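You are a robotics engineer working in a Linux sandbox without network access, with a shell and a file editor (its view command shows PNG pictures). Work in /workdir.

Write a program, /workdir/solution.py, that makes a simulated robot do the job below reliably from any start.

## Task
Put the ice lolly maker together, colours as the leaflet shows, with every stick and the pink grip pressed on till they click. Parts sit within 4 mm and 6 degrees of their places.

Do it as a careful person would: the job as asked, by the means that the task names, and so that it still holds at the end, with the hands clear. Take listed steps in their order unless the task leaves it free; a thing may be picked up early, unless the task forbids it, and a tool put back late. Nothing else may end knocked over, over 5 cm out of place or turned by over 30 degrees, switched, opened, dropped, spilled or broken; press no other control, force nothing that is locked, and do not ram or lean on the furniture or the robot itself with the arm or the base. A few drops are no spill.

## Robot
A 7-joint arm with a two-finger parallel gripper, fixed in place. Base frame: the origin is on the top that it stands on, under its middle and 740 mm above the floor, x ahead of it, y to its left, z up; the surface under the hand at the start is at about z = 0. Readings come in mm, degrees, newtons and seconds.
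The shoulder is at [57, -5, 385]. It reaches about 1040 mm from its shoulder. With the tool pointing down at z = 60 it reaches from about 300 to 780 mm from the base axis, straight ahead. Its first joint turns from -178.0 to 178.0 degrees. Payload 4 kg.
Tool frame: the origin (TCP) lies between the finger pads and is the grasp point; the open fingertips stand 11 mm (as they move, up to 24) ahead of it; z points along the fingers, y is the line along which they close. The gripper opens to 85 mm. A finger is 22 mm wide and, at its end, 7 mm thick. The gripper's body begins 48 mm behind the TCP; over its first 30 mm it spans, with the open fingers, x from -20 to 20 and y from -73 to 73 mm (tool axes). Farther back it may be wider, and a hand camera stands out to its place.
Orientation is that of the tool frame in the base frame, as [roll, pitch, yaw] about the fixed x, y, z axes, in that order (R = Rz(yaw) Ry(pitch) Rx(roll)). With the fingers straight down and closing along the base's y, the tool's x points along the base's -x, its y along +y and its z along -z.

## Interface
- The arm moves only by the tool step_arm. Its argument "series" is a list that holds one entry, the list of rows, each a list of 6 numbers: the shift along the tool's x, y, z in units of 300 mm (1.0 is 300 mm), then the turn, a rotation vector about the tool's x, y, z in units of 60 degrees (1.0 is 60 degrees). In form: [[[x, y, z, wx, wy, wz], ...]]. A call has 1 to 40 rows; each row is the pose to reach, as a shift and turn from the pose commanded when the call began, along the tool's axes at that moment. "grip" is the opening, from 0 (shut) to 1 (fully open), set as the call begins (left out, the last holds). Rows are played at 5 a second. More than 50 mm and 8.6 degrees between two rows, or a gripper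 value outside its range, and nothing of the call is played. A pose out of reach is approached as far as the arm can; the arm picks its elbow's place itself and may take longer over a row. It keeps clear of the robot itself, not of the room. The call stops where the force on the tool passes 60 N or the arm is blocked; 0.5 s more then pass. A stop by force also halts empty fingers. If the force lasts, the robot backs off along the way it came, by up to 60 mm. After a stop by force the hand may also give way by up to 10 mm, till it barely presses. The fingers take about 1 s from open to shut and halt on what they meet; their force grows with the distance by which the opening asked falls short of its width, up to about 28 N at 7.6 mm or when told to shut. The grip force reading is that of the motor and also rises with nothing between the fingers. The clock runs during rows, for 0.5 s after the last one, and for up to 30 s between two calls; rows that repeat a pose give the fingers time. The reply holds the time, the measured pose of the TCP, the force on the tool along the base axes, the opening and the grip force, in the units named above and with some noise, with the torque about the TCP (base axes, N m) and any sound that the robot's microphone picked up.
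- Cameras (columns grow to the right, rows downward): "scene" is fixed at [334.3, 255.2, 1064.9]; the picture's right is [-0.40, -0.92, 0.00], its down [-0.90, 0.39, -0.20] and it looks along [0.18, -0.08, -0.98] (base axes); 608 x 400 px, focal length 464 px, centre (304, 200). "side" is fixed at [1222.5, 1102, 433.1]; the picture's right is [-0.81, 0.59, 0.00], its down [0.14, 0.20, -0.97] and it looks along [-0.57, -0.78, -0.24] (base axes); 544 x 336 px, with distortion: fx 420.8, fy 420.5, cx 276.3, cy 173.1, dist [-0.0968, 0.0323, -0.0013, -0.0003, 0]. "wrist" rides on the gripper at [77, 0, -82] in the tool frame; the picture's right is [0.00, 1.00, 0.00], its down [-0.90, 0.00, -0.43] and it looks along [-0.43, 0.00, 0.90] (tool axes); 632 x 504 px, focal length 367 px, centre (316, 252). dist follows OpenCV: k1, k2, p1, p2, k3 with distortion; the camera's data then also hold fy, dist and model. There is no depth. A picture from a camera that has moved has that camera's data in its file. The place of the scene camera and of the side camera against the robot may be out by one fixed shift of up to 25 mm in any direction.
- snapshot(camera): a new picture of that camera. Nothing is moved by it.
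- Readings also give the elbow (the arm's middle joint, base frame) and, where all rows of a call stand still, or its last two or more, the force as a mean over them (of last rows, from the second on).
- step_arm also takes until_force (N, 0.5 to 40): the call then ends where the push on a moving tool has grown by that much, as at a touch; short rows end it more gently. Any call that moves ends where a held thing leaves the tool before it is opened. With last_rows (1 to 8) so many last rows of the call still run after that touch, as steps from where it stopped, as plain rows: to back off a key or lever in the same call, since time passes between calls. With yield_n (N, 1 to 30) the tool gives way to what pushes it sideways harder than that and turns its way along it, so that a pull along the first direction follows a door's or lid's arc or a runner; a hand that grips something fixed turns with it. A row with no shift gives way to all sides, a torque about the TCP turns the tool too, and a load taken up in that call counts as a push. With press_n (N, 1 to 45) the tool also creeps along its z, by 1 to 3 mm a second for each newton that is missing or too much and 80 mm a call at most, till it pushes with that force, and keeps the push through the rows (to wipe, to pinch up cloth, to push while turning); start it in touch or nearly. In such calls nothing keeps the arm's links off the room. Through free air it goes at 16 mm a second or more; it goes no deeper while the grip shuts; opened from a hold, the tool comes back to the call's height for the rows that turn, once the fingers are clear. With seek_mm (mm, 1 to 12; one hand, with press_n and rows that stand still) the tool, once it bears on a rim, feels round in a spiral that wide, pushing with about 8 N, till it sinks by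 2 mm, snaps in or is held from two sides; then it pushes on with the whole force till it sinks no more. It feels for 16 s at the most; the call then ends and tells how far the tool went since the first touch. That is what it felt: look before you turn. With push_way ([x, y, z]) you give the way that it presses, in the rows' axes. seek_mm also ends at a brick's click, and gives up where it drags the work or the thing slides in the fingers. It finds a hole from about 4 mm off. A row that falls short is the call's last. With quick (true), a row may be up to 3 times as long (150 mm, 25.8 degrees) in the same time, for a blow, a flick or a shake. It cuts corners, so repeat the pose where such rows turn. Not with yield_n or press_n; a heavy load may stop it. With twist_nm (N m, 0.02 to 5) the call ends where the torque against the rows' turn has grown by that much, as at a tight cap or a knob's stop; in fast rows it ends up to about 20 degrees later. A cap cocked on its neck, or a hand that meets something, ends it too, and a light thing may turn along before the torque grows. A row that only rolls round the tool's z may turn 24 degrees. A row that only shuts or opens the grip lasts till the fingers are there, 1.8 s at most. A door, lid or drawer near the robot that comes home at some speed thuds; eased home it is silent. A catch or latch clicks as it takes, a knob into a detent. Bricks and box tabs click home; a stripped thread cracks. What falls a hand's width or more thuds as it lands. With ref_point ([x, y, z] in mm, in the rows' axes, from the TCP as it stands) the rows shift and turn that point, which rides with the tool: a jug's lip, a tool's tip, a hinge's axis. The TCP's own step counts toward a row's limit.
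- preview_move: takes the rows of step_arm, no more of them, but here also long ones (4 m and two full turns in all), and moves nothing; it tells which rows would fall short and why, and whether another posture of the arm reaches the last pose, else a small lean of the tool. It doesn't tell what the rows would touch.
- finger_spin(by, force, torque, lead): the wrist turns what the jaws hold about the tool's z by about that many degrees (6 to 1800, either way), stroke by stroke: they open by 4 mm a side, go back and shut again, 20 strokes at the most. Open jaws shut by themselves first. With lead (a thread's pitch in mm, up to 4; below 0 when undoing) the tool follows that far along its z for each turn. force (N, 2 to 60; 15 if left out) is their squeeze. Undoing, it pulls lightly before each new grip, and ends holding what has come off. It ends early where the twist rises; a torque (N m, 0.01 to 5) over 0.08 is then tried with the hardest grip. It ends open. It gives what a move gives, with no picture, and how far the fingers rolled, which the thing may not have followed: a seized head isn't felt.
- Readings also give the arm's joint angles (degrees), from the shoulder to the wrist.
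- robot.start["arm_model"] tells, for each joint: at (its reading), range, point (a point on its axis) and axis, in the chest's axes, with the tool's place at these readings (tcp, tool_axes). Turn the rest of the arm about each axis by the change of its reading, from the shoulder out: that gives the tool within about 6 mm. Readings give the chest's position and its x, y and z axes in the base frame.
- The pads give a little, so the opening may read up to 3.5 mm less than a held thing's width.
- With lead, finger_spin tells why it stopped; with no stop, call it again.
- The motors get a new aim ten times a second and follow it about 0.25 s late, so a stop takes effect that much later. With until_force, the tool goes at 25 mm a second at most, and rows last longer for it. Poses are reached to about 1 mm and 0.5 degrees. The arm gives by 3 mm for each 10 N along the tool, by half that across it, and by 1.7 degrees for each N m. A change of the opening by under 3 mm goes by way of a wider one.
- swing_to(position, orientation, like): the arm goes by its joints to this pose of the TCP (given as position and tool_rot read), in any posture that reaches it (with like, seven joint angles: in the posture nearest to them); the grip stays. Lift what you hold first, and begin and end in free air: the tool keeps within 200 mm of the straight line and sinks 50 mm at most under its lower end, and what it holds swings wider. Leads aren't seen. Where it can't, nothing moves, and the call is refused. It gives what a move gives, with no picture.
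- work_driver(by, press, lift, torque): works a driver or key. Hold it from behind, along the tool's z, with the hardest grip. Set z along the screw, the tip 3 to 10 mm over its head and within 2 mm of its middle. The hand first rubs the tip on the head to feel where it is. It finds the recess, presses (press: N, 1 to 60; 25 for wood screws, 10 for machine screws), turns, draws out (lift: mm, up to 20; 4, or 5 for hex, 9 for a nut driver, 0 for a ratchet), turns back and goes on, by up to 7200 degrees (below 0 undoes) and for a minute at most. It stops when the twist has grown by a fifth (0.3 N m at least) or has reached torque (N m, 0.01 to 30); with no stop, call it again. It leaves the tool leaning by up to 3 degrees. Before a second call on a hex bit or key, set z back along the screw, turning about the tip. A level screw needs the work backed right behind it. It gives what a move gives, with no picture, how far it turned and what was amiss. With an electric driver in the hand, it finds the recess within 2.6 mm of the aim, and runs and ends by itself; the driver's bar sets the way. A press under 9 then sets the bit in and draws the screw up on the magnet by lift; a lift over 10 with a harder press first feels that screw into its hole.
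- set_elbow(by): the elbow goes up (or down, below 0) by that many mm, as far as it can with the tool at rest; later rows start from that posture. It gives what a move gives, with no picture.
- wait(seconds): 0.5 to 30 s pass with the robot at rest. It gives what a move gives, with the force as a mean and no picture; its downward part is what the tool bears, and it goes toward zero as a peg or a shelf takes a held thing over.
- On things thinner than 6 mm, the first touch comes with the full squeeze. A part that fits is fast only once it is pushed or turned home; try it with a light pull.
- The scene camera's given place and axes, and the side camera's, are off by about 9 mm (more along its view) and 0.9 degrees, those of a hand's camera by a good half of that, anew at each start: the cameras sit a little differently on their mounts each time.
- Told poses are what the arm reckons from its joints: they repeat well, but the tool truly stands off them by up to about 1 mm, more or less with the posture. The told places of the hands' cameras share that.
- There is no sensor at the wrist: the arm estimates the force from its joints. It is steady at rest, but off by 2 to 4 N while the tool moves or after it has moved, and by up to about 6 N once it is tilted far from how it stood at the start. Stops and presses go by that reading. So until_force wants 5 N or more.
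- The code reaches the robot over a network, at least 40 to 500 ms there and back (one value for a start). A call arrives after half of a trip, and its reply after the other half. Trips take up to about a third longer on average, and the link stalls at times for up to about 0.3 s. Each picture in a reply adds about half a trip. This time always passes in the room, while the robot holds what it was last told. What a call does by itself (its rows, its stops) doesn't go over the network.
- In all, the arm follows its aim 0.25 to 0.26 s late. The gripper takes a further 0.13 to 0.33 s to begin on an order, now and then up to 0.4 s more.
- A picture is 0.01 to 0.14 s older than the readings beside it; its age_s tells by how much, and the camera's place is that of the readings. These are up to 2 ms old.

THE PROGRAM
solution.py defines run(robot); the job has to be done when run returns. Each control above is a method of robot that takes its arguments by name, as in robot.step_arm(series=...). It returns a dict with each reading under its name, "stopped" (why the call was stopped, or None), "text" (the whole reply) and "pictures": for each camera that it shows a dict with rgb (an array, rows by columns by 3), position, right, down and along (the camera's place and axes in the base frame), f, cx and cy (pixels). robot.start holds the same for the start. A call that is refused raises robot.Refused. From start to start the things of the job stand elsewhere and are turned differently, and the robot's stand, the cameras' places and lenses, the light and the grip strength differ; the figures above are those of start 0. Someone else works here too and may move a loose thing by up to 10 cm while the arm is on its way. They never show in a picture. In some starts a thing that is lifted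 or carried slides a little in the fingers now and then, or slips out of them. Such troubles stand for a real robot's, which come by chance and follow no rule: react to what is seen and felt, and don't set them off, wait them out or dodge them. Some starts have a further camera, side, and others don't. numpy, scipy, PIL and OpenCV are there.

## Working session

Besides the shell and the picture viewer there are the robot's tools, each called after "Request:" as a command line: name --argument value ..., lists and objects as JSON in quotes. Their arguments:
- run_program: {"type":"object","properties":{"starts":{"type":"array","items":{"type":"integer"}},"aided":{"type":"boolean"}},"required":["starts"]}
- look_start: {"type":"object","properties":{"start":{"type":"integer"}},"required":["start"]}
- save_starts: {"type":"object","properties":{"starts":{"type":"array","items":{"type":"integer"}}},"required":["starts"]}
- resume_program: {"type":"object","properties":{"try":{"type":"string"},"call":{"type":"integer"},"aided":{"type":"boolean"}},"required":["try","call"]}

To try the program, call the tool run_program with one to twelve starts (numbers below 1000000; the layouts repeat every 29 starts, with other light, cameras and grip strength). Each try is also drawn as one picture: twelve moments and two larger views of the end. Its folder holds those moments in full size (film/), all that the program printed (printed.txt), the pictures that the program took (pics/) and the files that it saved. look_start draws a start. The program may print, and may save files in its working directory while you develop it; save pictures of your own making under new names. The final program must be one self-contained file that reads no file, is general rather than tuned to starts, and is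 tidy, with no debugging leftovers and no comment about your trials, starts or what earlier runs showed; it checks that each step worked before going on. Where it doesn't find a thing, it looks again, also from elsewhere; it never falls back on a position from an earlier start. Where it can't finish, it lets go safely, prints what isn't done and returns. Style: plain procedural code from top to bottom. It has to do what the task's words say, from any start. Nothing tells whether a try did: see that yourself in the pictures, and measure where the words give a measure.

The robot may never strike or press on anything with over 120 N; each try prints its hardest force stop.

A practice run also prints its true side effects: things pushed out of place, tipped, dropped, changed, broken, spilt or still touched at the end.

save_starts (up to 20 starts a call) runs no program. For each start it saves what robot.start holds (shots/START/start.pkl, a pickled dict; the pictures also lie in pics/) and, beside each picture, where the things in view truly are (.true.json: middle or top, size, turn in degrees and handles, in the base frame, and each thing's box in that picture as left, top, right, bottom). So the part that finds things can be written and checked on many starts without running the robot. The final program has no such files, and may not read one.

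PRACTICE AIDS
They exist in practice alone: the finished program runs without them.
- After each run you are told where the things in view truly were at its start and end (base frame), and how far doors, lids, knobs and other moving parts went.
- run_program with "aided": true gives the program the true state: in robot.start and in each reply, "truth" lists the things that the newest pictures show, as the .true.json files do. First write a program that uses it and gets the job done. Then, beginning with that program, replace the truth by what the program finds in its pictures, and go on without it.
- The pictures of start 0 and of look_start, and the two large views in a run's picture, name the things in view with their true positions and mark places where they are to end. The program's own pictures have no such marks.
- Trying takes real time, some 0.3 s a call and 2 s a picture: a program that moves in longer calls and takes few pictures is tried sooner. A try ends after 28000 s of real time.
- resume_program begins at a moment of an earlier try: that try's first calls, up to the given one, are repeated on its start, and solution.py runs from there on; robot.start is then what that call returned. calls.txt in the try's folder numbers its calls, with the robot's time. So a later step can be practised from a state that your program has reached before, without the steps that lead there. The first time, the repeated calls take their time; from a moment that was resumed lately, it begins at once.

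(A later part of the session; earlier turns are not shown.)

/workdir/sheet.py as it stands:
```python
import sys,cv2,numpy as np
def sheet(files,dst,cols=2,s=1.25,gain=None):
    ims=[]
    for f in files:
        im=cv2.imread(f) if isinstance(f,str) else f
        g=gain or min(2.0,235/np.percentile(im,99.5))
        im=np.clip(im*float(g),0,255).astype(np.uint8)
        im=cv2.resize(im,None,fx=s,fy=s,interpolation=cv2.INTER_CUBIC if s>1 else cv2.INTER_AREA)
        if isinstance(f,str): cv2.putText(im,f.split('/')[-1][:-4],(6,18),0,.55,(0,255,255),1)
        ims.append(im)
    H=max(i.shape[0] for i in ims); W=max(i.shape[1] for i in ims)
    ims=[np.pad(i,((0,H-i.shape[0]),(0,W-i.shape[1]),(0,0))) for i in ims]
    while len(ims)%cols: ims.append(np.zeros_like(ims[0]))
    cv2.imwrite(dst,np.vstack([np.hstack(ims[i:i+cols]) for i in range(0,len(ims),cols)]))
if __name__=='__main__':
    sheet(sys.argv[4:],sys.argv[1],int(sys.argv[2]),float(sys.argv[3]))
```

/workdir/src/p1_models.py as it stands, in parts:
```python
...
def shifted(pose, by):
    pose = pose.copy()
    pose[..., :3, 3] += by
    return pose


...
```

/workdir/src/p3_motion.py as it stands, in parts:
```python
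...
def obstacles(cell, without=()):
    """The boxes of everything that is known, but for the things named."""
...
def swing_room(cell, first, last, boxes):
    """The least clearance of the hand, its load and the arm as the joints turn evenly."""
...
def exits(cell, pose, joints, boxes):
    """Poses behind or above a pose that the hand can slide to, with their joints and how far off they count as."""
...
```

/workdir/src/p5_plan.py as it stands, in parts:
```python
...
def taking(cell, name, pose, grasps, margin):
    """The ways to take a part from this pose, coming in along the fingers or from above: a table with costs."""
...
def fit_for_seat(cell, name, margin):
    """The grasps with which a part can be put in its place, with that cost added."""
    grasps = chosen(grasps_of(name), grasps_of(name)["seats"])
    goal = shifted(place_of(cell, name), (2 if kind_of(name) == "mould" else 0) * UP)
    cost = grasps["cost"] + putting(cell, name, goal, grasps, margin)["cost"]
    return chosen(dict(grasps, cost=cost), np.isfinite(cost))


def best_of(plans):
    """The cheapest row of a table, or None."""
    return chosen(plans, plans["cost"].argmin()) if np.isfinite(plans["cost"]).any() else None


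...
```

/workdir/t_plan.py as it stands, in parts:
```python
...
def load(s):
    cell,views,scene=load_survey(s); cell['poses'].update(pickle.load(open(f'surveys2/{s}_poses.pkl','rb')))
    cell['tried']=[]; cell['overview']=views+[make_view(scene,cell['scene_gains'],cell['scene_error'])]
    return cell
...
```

```bash
cd /workdir; cat src/p6_task.py; cat dbg.py; cat lg.sh; cat rp.py
```

```text
# ---------------------------------------------------------------- keeping track of the parts

def seen_well(cell, view, name, pose):
    view, blockers = without_twin(view, name), obstacles(cell, [name])
    good, bad = agreement(view, name, pose, blockers)
    sharp, count = sharpness(view, name, pose, blockers)
    return good > max(45, 1.5 * bad) or good > 20 and count > 40 and sharp > 0.65 * count


def refit(cell, name, expected, views, spread, reach=8, starts=(), pivot=None):
    """Fits a part from where it is expected and from other starts; gives the best fit and its merit, at most 1."""
    views, blockers = [without_twin(view, name) for view in views], obstacles(cell, [name])
    skin = shape_of(name)["skin"]
    usual = sum(sharpness(view, name, expected, blockers)[1] for view in views)
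    best = -np.inf, expected, 0
    for start in (expected, *starts):
        for reaches in [(3, 3, 2, 2)] + [(reach, 0.7 * reach, 0.5 * reach, 4, 3, 2, 2)] * (reach > 3):
            pose = fit_pose(views, name, start, blockers, reaches, spread, pivot)
            sharp, count = sum(sharpness(view, name, pose, blockers) for view in views)
            moved = np.square(apply(pose, skin) - apply(expected, skin)).sum(1).mean()
            score = (sharp - 0.35 * count) / (0.325 * (usual + count) + 5) - 0.045 * np.log1p(moved / 3)
            best = max(best, (score, pose, sharp / (count + 5)), key=lambda fit: fit[0])
    return best[1:]


def adopt(cell, name, pose, views):
    """Keeps a part's pose and the newest views that bear it out."""
    cell["poses"][name] = pose
    cell["views"][name] = [view for view in views if seen_well(cell, view, name, pose)][-4:]


def take_stock(cell):
    """Surveys the bench and finds as many of the parts as the views show."""
    views, found = survey(cell), {}
    for view in views:
        view["poses"] = cell["poses"]
    for loose in (False, True):
        for name in STEPS:
            pose = None if name in cell["poses"] else recognise(cell, views, name, loose)
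            if pose is not None:
                cell["poses"][name] = found[name] = pose
    for view in views:
        view["poses"] = dict(cell["poses"])
    for name, pose in found.items():
        adopt(cell, name, pose, views)


def forget(cell, name, place=None):
    """Drops a part's pose, and keeps where to begin looking for it."""
    pose = cell["poses"].pop(name, None)
    cell["last_seen"][name] = spot(pose, shape_of(name)["core"]) if place is None else place


def examine(cell, name, place, views):
    """Looks at a place from several sides and recognises the part there; tells whether that worked."""
    for _ in range(3):
        views = views + [look(cell, place, 230, views, things=([name], place + grid(*[(-20, 20)] * 2, (5, 20))))]
        pose = recognise(cell, views, name)
        if pose is not None:
            place = spot(pose, shape_of(name)["core"])
            if sum(seen_well(cell, view, name, pose) for view in views) >= 2:
                views = [view for view in views if seen_well(cell, view, name, pose)]
                adopt(cell, name, refit(cell, name, pose, views, (4, 4, 4, 5, 5, 5))[0], views)
                return True
    return False


def search(cell, name):
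    """Finds a part: round where it was last, where the scene camera sees its colour, or anywhere on the bench."""
    places = [cell["last_seen"][name]] if name in cell["last_seen"] else []
    places += list(sightings(cell, [without_twin(scene_view(cell), name)], name, 2))
    places += list(apply(cell["board"], grid((300, 0, -300, 550, -480), (-30, 150, -250), [20])))
    for place in places:
        try:
            view = look(cell, place, 350)
            pose = recognise(cell, [view], name)
            hints = [spot(pose, shape_of(name)["core"])] if pose is not None else []
            hints += list(sightings(cell, [without_twin(view, name)], name, 1))
            if hints and examine(cell, name, hints[0], [view]):
                return
        except Trouble:
            continue
    raise Trouble(f"the {name} is nowhere to be seen")


def update(cell, name, view):
    """Refines a part's pose with a new view; forgets it and raises where the view shows that it has gone."""
    pose, blockers = cell["poses"][name], obstacles(cell, [name])
    if agreement(without_twin(view, name), name, pose, blockers).sum() < 35:
        return
    alone, _ = refit(cell, name, pose, [view], (3, 3, 1, 3, 3, 5), 12)
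    distance, angle = apart(alone, pose, shape_of(name)["core"])
    if distance > 4 or angle > 8 or not seen_well(cell, view, name, alone):
        forget(cell, name)
        raise Trouble(f"the {name} isn't where it was")
    views = cell["views"][name] + [view]
    both, _ = refit(cell, name, pose, views, (2, 2, 2, 2, 2, 3), 3, [alone])
    if seen_well(cell, view, name, both):
        adopt(cell, name, both, views)
    else:
        adopt(cell, name, alone, [view])


def in_place(cell, name):
    """Whether a part sits in its place, and has clicked if it is to."""
    if name not in cell["poses"] or seat_of(name)[0] not in cell["poses"]:
        return False
    distance, angle = apart(cell["poses"][name], place_of(cell, name), shape_of(name)["core"])
    return distance < 3 and angle < 5 and (name in cell["fast"] or kind_of(name) not in CLICKING)


# ---------------------------------------------------------------- handling

CLICKING = ("stick", "grip")
TOUCH_FORCE, PRESS_FORCE = 8, 16


def slide(cell, pose, force, step=12):
    """Moves to a pose until the push grows by the force; gives the distance that is left."""
    if move(cell, pose, step, until_force=force):
        return 0
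    return norm(cell["tool"][:3, 3] - pose[:3, 3])


def withdraw(cell):
    """Takes the hand back from where it is by about a finger's length."""
    ways = exits(cell, cell["aim"], cell["joints"], obstacles(cell))
    move(cell, min(ways, key=lambda way: abs(way[2] - 80))[0], step=20)


def check_grip(cell):
    """Raises where the fingers have lost what they held."""
    if cell["held"] and cell["opening"] < 0.8:
        name, held = cell["held"]
        cell["held"] = None
        place = spot(cell["tool"] @ held, shape_of(name)["core"])
        forget(cell, name, np.r_[place[:2], BOARD_TOP])
        raise Trouble(f"the {name} has slipped out of the fingers")


def measure_hold(cell, guesses=()):
    """Finds how the part sits in the fingers; gives the view."""
    check_grip(cell)
    name, held = cell["held"]
    view = snapshot(cell)
    pads, expected = view["tool"] @ frame((0, 0, 14)), view["tool"] @ held
    pose, merit = refit(cell, name, expected, [view], (1.5, 1, 1.5, 3, 3, 3), 12, [view["tool"] @ g for g in guesses], pads)
    for slips, reach in ((grid((-5, 0, 5), (-4, 0, 6, 12), (-32, -16, -7, 0, 7, 16, 32)), 16),
                         (grid((-1.5, 0, 1.5), (-2, 0, 2), (-4, 0, 4)), 3)):
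        if merit < 0.7:
            starts = pads @ frame(np.insert(slips[:, :2], 1, 0, axis=1)) @ about("y", slips[:, 2]) @ inv(pads) @ pose
            pose, merit = refit(cell, name, expected, [view], (2.5, 1, 2.5, 3, 4, 3), reach, starts, pads)
    cell["hold_merit"] = merit
    if merit > 0.45:
        cell["held"] = name, inv(view["tool"]) @ pose
    view["poses"][name] = view["tool"] @ cell["held"][1]
    return view


def pick(cell, name, plan):
    """Takes a part as planned and lifts it clear."""
    cell["tried"].append(cell["poses"][name] @ plan["hand"])
    set_fingers(cell, plan["width"] + plan["gap"])
    travel(cell, shifted(cell["poses"][name] @ plan["hand"], plan["way_in"]), plan["joints"])
    update(cell, name, snapshot(cell))
    pose = cell["poses"][name]
    hand = pose @ plan["hand"]
    move(cell, shifted(hand, 0.8 * plan["way_in"]), step=20, rest=0)
    if slide(cell, shifted(hand, 0.15 * plan["way_in"]), TOUCH_FORCE) > 0 or slide(cell, hand, TOUCH_FORCE, 2) > 2:
        move(cell, shifted(hand, plan["way_in"]), step=20)
        forget(cell, name)
        raise Trouble(f"the fingers met something on their way to the {name}")
    set_fingers(cell, 0)
    if not max(0.8, plan["width"] - 9) < cell["opening"] < plan["width"] + 5:
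        set_fingers(cell, plan["width"] + plan["gap"])
        move(cell, shifted(hand, plan["way_in"]), step=20)
        forget(cell, name)
        raise Trouble(f"the fingers didn't close on the {name} as they should")
    cell.update(held=(name, inv(plan["firm"])), stages=plan.get("stages"))
    forget(cell, name)
    for offset in plan["way_out"][[3, 6]]:
        if slide(cell, shifted(hand, offset), 20, 20) > 5:
            check_grip(cell)
            set_fingers(cell, plan["width"] + plan["gap"])
            cell["held"] = None
            move(cell, shifted(cell["aim"], plan["way_in"]), step=20)
            raise Trouble(f"the {name} doesn't come free")
    measure_hold(cell, [inv(plan["hand"])])


def held_grasp(cell):
    """A table with the grasp that the hand has now."""
    hands = inv(cell["held"][1])[None]
    return dict(hand=hands, firm=hands, width=np.array([cell["opening"]]), cost=np.zeros(1))


def bring_above(cell, plan):
    """Carries the part to above its goal and measures the hold there; tells whether the hold is still the same."""
    name, held = cell["held"]
    travel(cell, shifted(plan["goal"] @ inv(held), ENTRY[kind_of(name)] * UP), plan["joints"])
    view = measure_hold(cell)
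    distance, angle = apart(cell["held"][1], held, shape_of(name)["core"])
    return view if distance < 3 and angle < 4 else None


def let_go(cell):
    """Opens the fingers, takes the hand back and looks where the part has come to rest."""
    name, held = cell["held"]
    pose = cell["tool"] @ held
    cell["aim"] = cell["tool"]
    set_fingers(cell, cell["opening"] + RELEASE_GAP)
    cell["held"], cell["poses"][name] = None, pose
    withdraw(cell)
    view = snapshot(cell)
    starts = [nearest_twin(slot, pose) for slot in slots(cell, name) if apart(slot, pose)[0] < 40] + [pose]
    pose, _ = refit(cell, name, starts, [view], (3, 3, 2, 4, 4, 4), 14)
    view["poses"][name] = pose
    adopt(cell, name, pose, [view])


def insert(cell, plan):
    """Lowers the held part into its place, and presses it home if it is to click."""
    name, kind = cell["held"][0], kind_of(cell["held"][0])
    view = bring_above(cell, plan)
    if view is None:
        return
    if kind in ("mould", "stick"):
        update(cell, seat_of(name)[0], view)
    hand = nearest_twin(place_of(cell, name), plan["goal"]) @ inv(cell["held"][1])
    above = shifted(hand, ENTRY[kind] * UP)
    move(cell, above, step=20)
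    cell["clicked"] = False
    left = slide(cell, shifted(hand, 8 * UP), PRESS_FORCE if kind == "stick" else TOUCH_FORCE, 3)
    check_grip(cell)
    if left > ENTRY[kind] - 35 and left > 3:
        move(cell, above, step=20)
        raise Trouble(f"the {name} doesn't go in")
    if kind in CLICKING:
        for depth in (4, 8):
            if not cell["clicked"]:
                slide(cell, shifted(hand, -depth * UP), PRESS_FORCE if depth == 4 else TOUCH_FORCE, 1)
        if cell["clicked"]:
            cell["fast"].add(name)
    elif not left:
        slide(cell, shifted(hand, UP), TOUCH_FORCE, 2)
    check_grip(cell)
    let_go(cell)


def set_down(cell, plan):
    """Puts the held part on a stage."""
    if bring_above(cell, plan) is not None:
        hand = plan["goal"] @ inv(cell["held"][1])
        move(cell, shifted(hand, ENTRY[kind_of(cell["held"][0])] * UP), step=20)
        if not slide(cell, shifted(hand, 8 * UP), TOUCH_FORCE):
            slide(cell, shifted(hand, -1.5 * UP), TOUCH_FORCE - 2, 1.5)
        check_grip(cell)
        let_go(cell)


def deliver(cell, due):
    """Puts the held part in its place if it is due and the grasp allows that, or else on a stage."""
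    name, grasp = cell["held"][0], held_grasp(cell)
    if name == due and cell["hold_merit"] > 0.45 and not cell["stages"]:
        plan = best_of(putting(cell, name, shifted(place_of(cell, name), UP), grasp, 0.5))
        if plan:
            return insert(cell, plan)
    for options in stage_options(cell, name):
        for lift in (0, 4, 12):
            plan = options and best_of(staging(cell, name, grasp, [(c, shifted(p, lift * UP)) for c, p in options], 1))
            if plan:
                return set_down(cell, plan)
    raise Trouble(f"there is no place to put the {name} down")


def stage_options(cell, name):
    if cell["stages"]:
        yield cell["stages"]
    yield good_stages(cell, name, fit_for_seat(cell, name, 2), 2)
    yield [(0, pose) for group in stages(cell, name) for pose in group]


def plan_pick(cell, name):
    """The part to take next on the way to putting this one in its place, and how to take it."""
    for margin in (2, 0.5):
        onward = fit_for_seat(cell, name, margin)
        direct = best_of(taking(cell, name, cell["poses"][name], onward, margin))
        if direct and direct["cost"] < 9:
            return name, direct
        staged = plan_staging(cell, name, good_stages(cell, name, onward, margin), margin)
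        if direct and (not staged or direct["cost"] < staged["cost"] + 6):
            return name, direct
        if staged:
            return name, staged
    raise Trouble(f"there is no way to take the {name}")


def install(cell, name):
    """Does one step of the leaflet, going by what is seen and felt after each action."""
    setbacks, cell["tried"] = 0, []
    for _ in range(24):
        try:
            check_grip(cell)
            if cell["held"]:
                deliver(cell, name)
            elif seat_of(name)[0] not in cell["poses"]:
                search(cell, seat_of(name)[0])
            elif name not in cell["poses"]:
                search(cell, name)
            elif in_place(cell, name):
                return
            elif len(cell["views"][name]) < 2 and tilt(cell["poses"][name]) > 8:
                views = cell["views"][name]
                forget(cell, name)
                examine(cell, name, cell["last_seen"][name], views)
            else:
                pick(cell, *plan_pick(cell, name))
        except Trouble as trouble:
            print(f"{name}: {trouble}")
            setbacks += 1
            if setbacks > 6:
                break
    raise Trouble(f"the {name} won't go in its place")


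def run(robot):
    cell = new_cell(robot)
    try:
        take_stock(cell)
        for name in STEPS:
            install(cell, name)
        look(cell, spot(cell["poses"]["white stand"], (0, 0, 100)), 300)
    except Trouble as trouble:
        print(f"Stopped: {trouble}")


# ---- development only
import pickle as _pk, time as _time, traceback as _tb
_CZ = dict(stick=-6.5, mould=40, grip=28, deck=13)
_S = dict(truth={}, t=0, calls=0, pics=0, log=[], cell=None)
_LOG = open("log.txt", "w")
def _say(*a):
    print(f"[{_S['t']:5.0f} c{_S['calls']} p{_S['pics']}]", *a, file=_LOG, flush=True)
def _tn(n): return {'pale deck': 'pale blue deck plate', 'pink grip': 'pink carrying grip'}.get(n, n.replace(' ', ' lolly '))
def _err(name, pose):
    t = _S['truth'].get(_tn(name))
    if not t: return ''
    c = t.get('centre')
    return f"err {np.round(spot(pose, (0, 0, _CZ[kind_of(name)])) - c, 1).tolist()} dtilt {tilt(pose) - t.get('tilt', 0):.1f}" if c is not None else ''
class _Robot:
    def __init__(self, robot):
        self._r = robot; self.start = robot.start; self.Refused = robot.Refused
    def __getattr__(self, name):
        f = getattr(self._r, name)
        def call(**kw):
            _S['calls'] += 1
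            r = f(**kw)
            _S['t'] = r.get('t', _S['t']); _S['pics'] += len(r.get('pictures') or {})
            if r.get('truth'):
                tr = r['truth']
                _S['truth'] = {x['name']: x for x in tr} if isinstance(tr, list) else tr
            heard = [l for l in r['text'].splitlines() if l.startswith('heard')]
            if r.get('stopped') or heard or 'out of reach' in r['text']:
                _say('   !', name, str(r.get('stopped'))[:90], heard, 'OOR' * ('out of reach' in r['text']), r.get('wrist_force'))
            return r
        return call
def _wrap(fn, after=None, before=None):
    f = globals()[fn]
    def g(*a, **k):
        if before: before(*a, **k)
        try:
            r = f(*a, **k)
        except Trouble as e:
            _say(' TROUBLE in', fn, e); raise
        if after: after(r, *a, **k)
        return r
    globals()[fn] = g
def _desc(cell, name, pl):
    H = pl['firm']; T = cell['poses'][name] @ pl['hand']
    return f"{name} tilt {tilt(cell['poses'][name]):.0f} w{pl['width']:.1f} lean {180 - tilt(H):.0f} skew {norm(twist(inv(H) @ pl['hand'])[3:]):.0f} world {180 - tilt(T):.0f} gap {pl['gap']:.0f} cost {pl['cost']:.1f} slide {norm(pl['way_out'][3, :2]):.0f} {'STAGE' * ('stages' in pl)}"
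def _dump(cell, tag):
    keep = {k: v for k, v in cell.items() if k not in ('robot', 'views', 'overview')}
    _S['log'].append(dict(tag=tag, pics=_S['pics'], calls=_S['calls'], truth=_S['truth'], cell=_pk.loads(_pk.dumps(keep))))
_wrap('pick', before=lambda c, n, p: (_say('PICK', _desc(c, n, p)), _dump(c, 'pick ' + n)))
def _b_hold(c, g=()): _S['h0'] = c['held'][1] if c['held'] else None
def _a_hold(v, c, g=()):
    n, h = c['held']
    _say('  hold', n, f"op {c['opening']:.1f} merit {c['hold_merit']:.2f}", np.round(twist(frame((0, 0, -14)) @ h @ inv(_S['h0']) @ frame((0, 0, 14))), 1).tolist(), agreement(without_twin(v, n), n, v['tool'] @ h, obstacles(c)).round().tolist(), _err(n, v['tool'] @ h))
_wrap('measure_hold', _a_hold, _b_hold)
def _b_up(c, n, v): _S['p0'] = c['poses'][n]
_wrap('update', lambda r, c, n, v: _say('  update', n, np.round(apart(c['poses'][n], _S['p0'], shape_of(n)['core']), 1).tolist(), len(c['views'][n]), agreement(without_twin(v, n), n, c['poses'][n], obstacles(c, [n])).round().tolist(), _err(n, c['poses'][n])), _b_up)
def _b_go(c): _S['n'] = c['held'][0]; _say('  release', 'force', c['force'].tolist())
def _a_go(r, c):
    n = _S['n']; b = seat_of(n)[0]
    _say('  rest', n, f"tilt {tilt(c['poses'][n]):.0f}", np.round(apart(c['poses'][n], place_of(c, n), shape_of(n)['core']), 1).tolist() if b in c['poses'] else '', len(c['views'].get(n, [])), _err(n, c['poses'][n]))
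_wrap('let_go', _a_go, _b_go)
_wrap('insert', before=lambda c, p: _say(' insert', f"{p['cost']:.1f}"))
_wrap('set_down', before=lambda c, p: _say(' set_down', f"{p['cost']:.1f} tilt {tilt(p['goal']):.0f}", np.round(spot(inv(c['board']), p['goal'][:3, 3])).tolist()))
_wrap('search', lambda r, c, n: _say(' found', n, f"tilt {tilt(c['poses'][n]):.0f}", _err(n, c['poses'][n])), lambda c, n: _say(' SEARCH', n))
_wrap('examine', lambda r, c, n, p, v: _say('  examine', n, r, _err(n, c['poses'][n]) if r else ''))
_wrap('take_stock', lambda r, c: _say('stock; missing', [n for n in STEPS if n not in c['poses']], twist(c['mount_error']).round(1).tolist()))
_wrap('snapshot', lambda r, c: _dump(c, 'snap'))
for _f in ('travel', 'deliver', 'plan_pick'): _wrap(_f)
_run = run
def run(robot):
    t0 = _time.time()
    try:
        _run(_Robot(robot))
    except Exception:
        _say(_tb.format_exc()); print(_tb.format_exc()[-600:])
    _say('END real', round(_time.time() - t0), 'cpu', round(_time.process_time()))
    print('t', _S['t'], 'real', round(_time.time() - t0), 'cpu', round(_time.process_time()))
    _pk.dump(_S['log'], open('log.pkl', 'wb'))
#!/bin/sh
# lg.sh run from to : compact log between two sim times
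awk -v a=${2:-0} -v b=${3:-99999} '{t=substr($0,2,5)+0} t>=a && t<=b' runs/$1/log.txt | grep -v "TROUBLE in \(insert\|deliver\|pick\)\|release force" | sed 's/; the commanded pos[a-z ]*//; s/the force on the tool changed by as much as was asked/FORCE/; s/\.0\([],]\)/\1/g; s/, /,/g; s/  */ /g' | cut -c1-170
"replay of the snapshots of a run"
from dv import *
def snaps(run):
    d=glob.glob(f'/workdir/runs/{run}*')[0]
    log=[e for e in pickle.load(open(d+'/log.pkl','rb')) if e['tag']=='snap']
    files=sorted((f for f in glob.glob(d+'/pics/*_wrist.png') if not f.endswith('000_wrist.png')),key=lambda f:int(f.split('/')[-1].split('_')[0]))
    assert len(log)==len(files),(len(log),len(files))
    return {e['pics']:dict(e,file=f) for e,f in zip(log,files)}
def view_of(e):
    c=e['cell']; c['robot']=None; c.setdefault('views',{})
    return hand_view(c,pic(e['file']),c['opening'])
def held_after(S_,p):
    "the hold as it was fitted from picture p"
    e=S_[p]; n,h=e['cell']['held']
    if p+1 in S_ and S_[p+1]['cell']['held']: h=S_[p+1]['cell']['held'][1]
    return n,h
def holdpic(e,n,h,box=(206,130,426,400),s=1.2):
    v=view_of(e)
    a=draw(v,[(shape_of(n),v['tool']@h)],s,box); b=cv2.resize(labim(without_twin(v,n))[box[1]:box[3],box[0]:box[2]],a.shape[1::-1],interpolation=0)
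    cv2.putText(a,f"{e['file'].split('/')[-3][4:]} p{e['pics']}",(3,14),0,.45,(255,255,255),1)
    return np.vstack([a,b])
```

```bash
cd /workdir; ls runs; ./lg.sh 012_start0 0 9999 | grep -n "update pale\|no clear\|PICK green stick" | head -30; ./lg.sh 012_start8 0 200 | head -30
```

```text
003_start0
004_start0
005_start0
006_start0
007_start0
007_start1
008_start10
008_start11
008_start12
008_start13
008_start2
008_start3
008_start4
008_start5
008_start6
008_start7
008_start8
008_start9
009_start14
009_start15
009_start16
009_start17
009_start18
009_start19
009_start20
009_start21
009_start22
009_start23
009_start24
009_start25
010_start26
010_start27
010_start28
011_start0
011_start1
012_start0
012_start1
012_start2
012_start23
012_start5
012_start8
3:[ 49 c16 p7] update pale deck [0.2,0] 4 [864,0] err [-0.2,-0.1,0.3] dtilt 0.0
13:[ 110 c46 p13] update pale deck [0.1,0] 2 [539,14] err [-0.1,0.5,0.2] dtilt 0.0
20:[ 149 c65 p17] update pale deck [0.1,0.1] 3 [718,55] err [-0.2,0.5,0.3] dtilt 0.1
27:[ 189 c84 p21] update pale deck [0.1,0.1] 4 [388,21] err [-0.3,0.5,0.3] dtilt 0.0
34:[ 228 c103 p25] update pale deck [0,0] 4 [312,100] err [-0.3,0.5,0.3] dtilt 0.0
41:[ 273 c122 p29] update pale deck [0.1,0] 4 [336,25] err [-0.4,0.5,0.3] dtilt 0.1
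48:[ 311 c141 p33] update pale deck [0.1,0] 4 [259,101] err [-0.4,0.5,0.3] dtilt 0.1
76:[ 476 c214 p47] PICK green stick tilt 100 w12.4 lean 120 skew 0 world 21 gap 18 cost 6.8 slide 12 STAGE
83:[ 526 c238 p53] PICK green stick tilt 111 w12.0 lean 48 skew 0 world 63 gap 18 cost 1.8 slide 0 
84:[ 529 c239 p53] TROUBLE in travel no clear way for the arm
85:[ 529 c239 p53] PICK green stick tilt 111 w12.0 lean 48 skew 0 world 63 gap 18 cost 4.8 slide 0 
86:[ 531 c240 p53] TROUBLE in travel no clear way for the arm
87:[ 531 c240 p53] PICK green stick tilt 111 w12.0 lean 48 skew 0 world 63 gap 18 cost 7.8 slide 0 
88:[ 534 c241 p53] TROUBLE in travel no clear way for the arm
89:[ 534 c241 p53] PICK green stick tilt 111 w12.0 lean 64 skew 0 world 47 gap 18 cost 2.0 slide 0 STAGE
97:[ 591 c270 p58] PICK green stick tilt 0 w12.0 lean 0 skew 0 world 0 gap 18 cost 0.0 slide 0 
[ 33 c12 p6] stock; missing [] [4.7,4.5,6,0.3,-0.3,-0.3]
[ 33 c12 p6] PICK pale deck tilt 0 w22.2 lean 8 skew 0 world 8 gap 18 cost 0.7 slide 0 
[ 48 c16 p7] update pale deck [0.6,0.2] 4 [632,49] err [1.1,0.7,1.4] dtilt 0.4
[ 61 c23 p8] hold pale deck op 22.4 merit 1.10 [-1.9,1.2,1.2,-1.8,15,0.2] [437,12] err [0.1,0.2,1.9] dtilt 0.1
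[ 61 c23 p8] insert 0.1
[ 61 c23 p8] TROUBLE in travel no clear way for the arm
[ 61 c23 p8] insert 0.1
[ 61 c23 p8] TROUBLE in travel no clear way for the arm
[ 61 c23 p8] insert 0.1
[ 61 c23 p8] TROUBLE in travel no clear way for the arm
[ 61 c23 p8] insert 0.1
[ 61 c23 p8] TROUBLE in travel no clear way for the arm
[ 61 c23 p8] insert 0.1
[ 61 c23 p8] TROUBLE in travel no clear way for the arm
[ 61 c23 p8] insert 0.1
[ 61 c23 p8] TROUBLE in travel no clear way for the arm
[ 61 c23 p8] insert 0.1
[ 61 c23 p8] TROUBLE in travel no clear way for the arm
[ 61 c23 p8] END real 59 cpu 12
```

```bash
cd /workdir; cat t_plan.py; cat dv.py; cat t_rec.py; cat topview.py
```

```text
from dv import *
import time
def describe(pl,pose):
    H=pl['firm']; T=pose@pl['hand']
    lean=np.degrees(np.arccos(-H[2,2]))*np.sign(H[2,0]+1e-9)
    return f"w{pl['width']:.1f} lean {lean:4.0f} skew {norm(twist(inv(H)@pl['hand'])[3:]):.0f} world {180-tilt(T):3.0f} gap {pl['gap']:.0f} cost {pl['cost']:.1f} slide {norm(pl['way_out'][3,:2]):.0f}"
def load(s):
    cell,views,scene=load_survey(s); cell['poses'].update(pickle.load(open(f'surveys2/{s}_poses.pkl','rb')))
    cell['tried']=[]; cell['overview']=views+[make_view(scene,cell['scene_gains'],cell['scene_error'])]
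    return cell
def run(s):
    cell=load(s)
    out=[]; t=time.time()
    for name in STEPS:
        pose=cell['poses'][name]; t1=time.time()
        G=fit_for_seat(cell,name,2)
        pl=best_of(taking(cell,name,pose,G,2)) if len(G['cost']) else None
        if pl is None or pl['cost']>12 or VERBOSE:
            opts=good_stages(cell,name,G,2)
            st=plan_staging(cell,name,opts,2)
            txt='NONE'
            if st:
                put=best_of(staging(cell,name,chosen(st,None) if 0 else {k:np.array([v]) for k,v in st.items() if k!='stages'},opts,2))
                txt=describe(st,pose)+f" -> tilt {tilt(put['goal']):.0f} ({put['cost']:.1f})"
            out.append(f"{s:2d} {name:13s} {tilt(pose):3.0f} "+(f"direct {pl['cost']:.1f} " if pl else '')+f"st {len(opts)} {min([o[0] for o in opts],default=0):.1f} | "+txt+f' {time.time()-t1:.0f}s')
        base,seat=seat_of(name); cell['poses'][name]=cell['poses'][base]@seat
    return '\n'.join(out)
VERBOSE=False
if __name__=='__main__':
    from multiprocessing import Pool
    for k in HOLDS: print(k,len(grasps_of('x '+k)['cost']))
    with Pool(2) as p:
        for r in p.imap(run,[int(a) for a in sys.argv[1:]] or range(29)): print(r.rstrip(),flush=True)
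"offline helpers for the solution"
import sys,json,glob,importlib,pickle; sys.path.insert(0,'/workdir')
from solution import *
import solution as S
from sheet import sheet
np.set_printoptions(suppress=True,precision=2,linewidth=200)
def pic(f):
    j=json.load(open(f[:-4]+'.json')); j={k:np.array(v) if isinstance(v,list) else v for k,v in j.items()}; j['rgb']=cv2.imread(f)[:,:,::-1].copy(); return j
PAL=np.array([(0,0,0),(0,0,255),(0,140,255),(0,255,255),(0,200,0),(255,60,0),(200,0,140),(200,130,255),(255,230,130),(120,120,120),(255,255,255),(20,45,80),(90,150,170),(60,60,0),(128,0,128)],np.uint8)
def labim(v): return PAL[v['labels']]
def bgr(v,g=1.5): return np.ascontiguousarray(np.clip(v['rgb'][:,:,::-1]*g,0,255).astype(np.uint8))
def draw(v,items,s=1.25,box=None,g=1.5,blockers=()):
    im=bgr(v,g); x0,y0,x1,y1=box or (0,0,im.shape[1],im.shape[0])
    im=cv2.resize(im[y0:y1,x0:x1],None,fx=s,fy=s,interpolation=cv2.INTER_CUBIC)
    for sh,T in items:
        P,px,n,cr=outline(v,sh,T,list(blockers),3,True)
        for q in px: cv2.circle(im,(int((q[0]+.5-x0)*s*16-8),int((q[1]+.5-y0)*s*16-8)),10,(255,255,0),-1,cv2.LINE_AA,4)
    return im
a=np.radians(25.5); MOUNT=frame((77,0.3,-81.6)); MOUNT[:3,:3]=np.array([[0,1,0],[-np.cos(a),0,-np.sin(a)],[-np.sin(a),0,np.cos(a)]]).T

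class FakeRobot:
    class Refused(Exception): pass
def load_survey(s):
    d=pickle.load(open(f'/workdir/surveys2/{s}.pkl','rb'))
    cell=d['cell']; cell['robot']=None
    views=[hand_view(cell,v['picture'],v['opening']) for v in d['views']]
    return cell,views,d['scene']
def show_part(views,name,pose,f='v/a.png',half=70,s=2,centre=None):
    ims=[]
    for v in views:
        c=centre if centre is not None else spot(pose,shape_of(name)['core'])
        px,d=project(v,np.array([c])); x,y=px[0].round().astype(int)
        if not(0<x<632 and 0<y<504): continue
        x0=int(np.clip(x-half,0,632-2*half)); y0=int(np.clip(y-half,0,504-2*half)); box=(x0,y0,x0+2*half,y0+2*half)
        a=draw(v,[(shape_of(name),pose)],s,box); b=cv2.resize(labim(v)[y0:y0+2*half,x0:x0+2*half],None,fx=s,fy=s,interpolation=0)
        ims.append(np.vstack([a,b]))
    im=np.hstack(ims)
    if f: cv2.imwrite(f,im)
    return im
def vcat(ims,f='v/a.png'):
    w=max(i.shape[1] for i in ims); cv2.imwrite(f,np.vstack([np.pad(i,((0,4),(0,w-i.shape[1]),(0,0))) for i in ims]))
from dv import *
import tr,time
CZ=dict(stick=-6.5,mould=40,grip=28,deck=13)
def tname(n): return {'pale deck':'pale blue deck plate','pink grip':'pink carrying grip'}.get(n,n.replace(' ',' lolly '))
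def run(s):
    cell,views,scene=load_survey(s); T=tr.truth(s); out=[]; t=time.time()
    for v in views: v['poses']=cell['poses']
    for name in STEPS:
        pose=recognise(cell,views,name,False)
        if pose is not None: cell['poses'][name]=pose
    for name in STEPS:
        pose=cell['poses'].get(name)
        if pose is None: pose=recognise(cell,views,name)
        if pose is None: out.append(f'   {name}: NOT FOUND'); continue
        cell['poses'][name]=pose
        L=lengths_of([without_twin(v,name) for v in views],name,pose,obstacles(cell,STEPS))
        tt=T.get(tname(name))
        c=spot(pose,(0,0,CZ[kind_of(name)]))
        e=norm(c-tt['centre']) if tt else -1; et=abs(tilt(pose)-tt.get('tilt',0)) if tt else -1
        if e>3.2 or et>4 or (L[:,0]>50).sum()<2 or L[:,0].sum()<2.5*L[:,1].sum(): out.append(f'   {name}: err {e:.1f} tilt {tilt(pose):.0f} ({et:.0f}) good {L[:,0].round().astype(int)} bad {L[:,1].round().astype(int)}')
    pickle.dump(cell['poses'],open(f'surveys2/{s}_poses.pkl','wb'))
    return f'{s} {time.time()-t:.1f}s\n'+'\n'.join(out)
if __name__=='__main__':
    from multiprocessing import Pool
    cv2.setNumThreads(1)
    with Pool(2) as p:
        for r in p.imap(run,[int(a) for a in sys.argv[1:]] or range(29)): print(r.rstrip(),flush=True)
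from dv import *
COL=dict(red=(0,0,255),orange=(0,140,255),yellow=(0,220,220),green=(0,180,0),blue=(255,60,0),purple=(200,0,140),pink=(200,130,255),pale=(255,220,120),white=(230,230,230))
def top(cell,centre,half=130,s=1.5,hand=None,opening=40,text=''):
    B=inv(cell['board']); c=spot(B,centre); n=int(2*half*s); im=np.full((n,n,3),(90,150,170),np.uint8)
    def px(P): 
        P=apply(B,P); return np.c_[(P[:,0]-c[0]+half)*s,(c[1]+half-P[:,1])*s].round().astype(np.int32)
    def fill(P,col,edge=True):
        h=cv2.convexHull(px(P)); cv2.fillConvexPoly(im,h,col)
        if edge: cv2.polylines(im,[h],True,(0,0,0),1)
    for i,b in enumerate(placed(cell['board'],BOARD)): fill(corners(b),(30,60,100) if i==0 else (140,140,140))
    for b in placed(cell['leaflet'],LEAFLET)[:1]: fill(corners(b),(250,250,250))
    for b in ROBOT_FOOT: fill(corners(b),(60,60,60))
    for nme,P in cell['poses'].items():
        for b in placed(P,shape_of(nme)['boxes']): fill(corners(b),COL[colour_of(nme)])
    if hand is not None:
        for sol in finger_solids(opening): cv2.polylines(im,[cv2.convexHull(px(apply(hand,sol)))],True,(255,255,255),1)
    d=unit((spot(B,SHOULDER)-c)[:2])*[1,-1]; cv2.arrowedLine(im,(30,n-30),(int(30+25*d[0]),int(n-30+25*d[1])),(255,255,255),2)
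    cv2.putText(im,text+f' r{norm((centre-SHOULDER)[:2]):.0f}',(3,14),0,0.5,(255,255,255),1)
    return im
def tile(ims,cols,f='v/a.png'):
    while len(ims)%cols: ims.append(0*ims[0])
    cv2.imwrite(f,np.vstack([np.hstack([np.pad(i,((0,3),(0,3),(0,0))) for i in ims[k:k+cols]]) for k in range(0,len(ims),cols)]))
def planned(s,name):
    cell,views,scene=load_survey(s); cell['poses'].update(pickle.load(open(f'surveys2/{s}_poses.pkl','rb')))
    for n in STEPS[:STEPS.index(name)]:
        base,seat=seat_of(n); cell['poses'][n]=cell['poses'][base]@seat
    return cell,views
if __name__=='__main__':
    ims=[]
    for a in sys.argv[1:]:
        s,c=a.split(':'); name=c+' stick' if ' ' not in c else c
        cell,_=planned(int(s),name); P=cell['poses'][name]
        ims.append(top(cell,P[:3,3],110,1.3,text=f'{s} {name} {tilt(P):.0f}'))
    tile(ims,4)
```

```bash
cd /workdir; export OMP_NUM_THREADS=1 OPENBLAS_NUM_THREADS=1; cat > /tmp/a.py <<'E'
from dv import *
log=pickle.load(open('runs/012_start0/log.pkl','rb'))
es=[e for e in log if e['tag']=='pick green stick']
c=es[1]['cell']; c['tried']=[]; c['robot']=None
n='green stick'
pl=best_of(taking(c,n,c['poses'][n],fit_for_seat(c,n,2),2))
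pose=shifted(c['poses'][n]@pl['hand'],pl['way_in'])
c['opening']=pl['width']+pl['gap']
print(pose.round(2),pl['joints'],c['joints'],c['aim'].round(2))
boxes=obstacles(c)
for P,J in ((c['aim'],c['joints']),(pose,pl['joints'])):
    print([(round(w[2]),round(float(swing_room(c,w[1],w[1],boxes)))) for w in exits(c,P,J,boxes)])
E
python /tmp/a.py 2>&1 | tail -20 || true; cp /tmp/a.py a_tmp.py; python a_tmp.py | tail -20
```

```text
[[  -0.29   -0.78   -0.55  320.  ]
 [  -0.36    0.62   -0.69 -390.12]
 [   0.89   -0.     -0.46   55.9 ]
 [   0.      0.      0.      1.  ]] [ -22.13   73.23    0.     95.25 -111.69  -66.35   11.97] [-96.1  64.4  -1.7  66.7 -31.   76.8 139.9] [[   0.66    0.5     0.56  175.87]
 [   0.38   -0.87    0.32 -513.17]
 [   0.64    0.     -0.77  123.72]
 [   0.      0.      0.      1.  ]]
[(0, 40), (40, 40), (80, 40), (120, 40), (160, 40), (41, 40), (81, 40), (121, 40), (161, 40), (42, 40), (82, 40), (122, 40), (162, 40), (70, 40), (110, 40), (150, 40), (190, 40), (70, 40), (110, 40), (150, 40), (190, 40), (70, 40), (110, 40), (150, 40), (190, 40), (70, 40), (110, 40), (150, 40), (190, 40), (70, 40), (110, 40), (150, 40), (190, 40), (70, 40), (110, 40), (150, 40), (190, 40)]
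[(0, 35), (40, 40), (80, 40), (120, 40), (160, 40), (41, 40), (81, 40), (121, 40), (161, 40), (42, 40), (82, 40), (122, 40), (162, 40), (70, 40), (110, 30), (150, 20), (190, 14), (70, 40), (110, 40), (150, 40), (190, 40), (70, 40), (110, 40), (150, 40), (190, 40), (70, 40), (110, 40), (150, 40), (190, 40), (70, 40), (110, 40), (150, 40), (190, 40), (70, 40), (110, 40), (150, 40), (190, 38)]
[[  -0.29   -0.78   -0.55  320.  ]
 [  -0.36    0.62   -0.69 -390.12]
 [   0.89   -0.     -0.46   55.9 ]
 [   0.      0.      0.      1.  ]] [ -22.13   73.23    0.     95.25 -111.69  -66.35   11.97] [-96.1  64.4  -1.7  66.7 -31.   76.8 139.9] [[   0.66    0.5     0.56  175.87]
 [   0.38   -0.87    0.32 -513.17]
 [   0.64    0.     -0.77  123.72]
 [   0.      0.      0.      1.  ]]
[(0, 40), (40, 40), (80, 40), (120, 40), (160, 40), (41, 40), (81, 40), (121, 40), (161, 40), (42, 40), (82, 40), (122, 40), (162, 40), (70, 40), (110, 40), (150, 40), (190, 40), (70, 40), (110, 40), (150, 40), (190, 40), (70, 40), (110, 40), (150, 40), (190, 40), (70, 40), (110, 40), (150, 40), (190, 40), (70, 40), (110, 40), (150, 40), (190, 40), (70, 40), (110, 40), (150, 40), (190, 40)]
[(0, 35), (40, 40), (80, 40), (120, 40), (160, 40), (41, 40), (81, 40), (121, 40), (161, 40), (42, 40), (82, 40), (122, 40), (162, 40), (70, 40), (110, 30), (150, 20), (190, 14), (70, 40), (110, 40), (150, 40), (190, 40), (70, 40), (110, 40), (150, 40), (190, 40), (70, 40), (110, 40), (150, 40), (190, 40), (70, 40), (110, 40), (150, 40), (190, 40), (70, 40), (110, 40), (150, 40), (190, 38)]
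```

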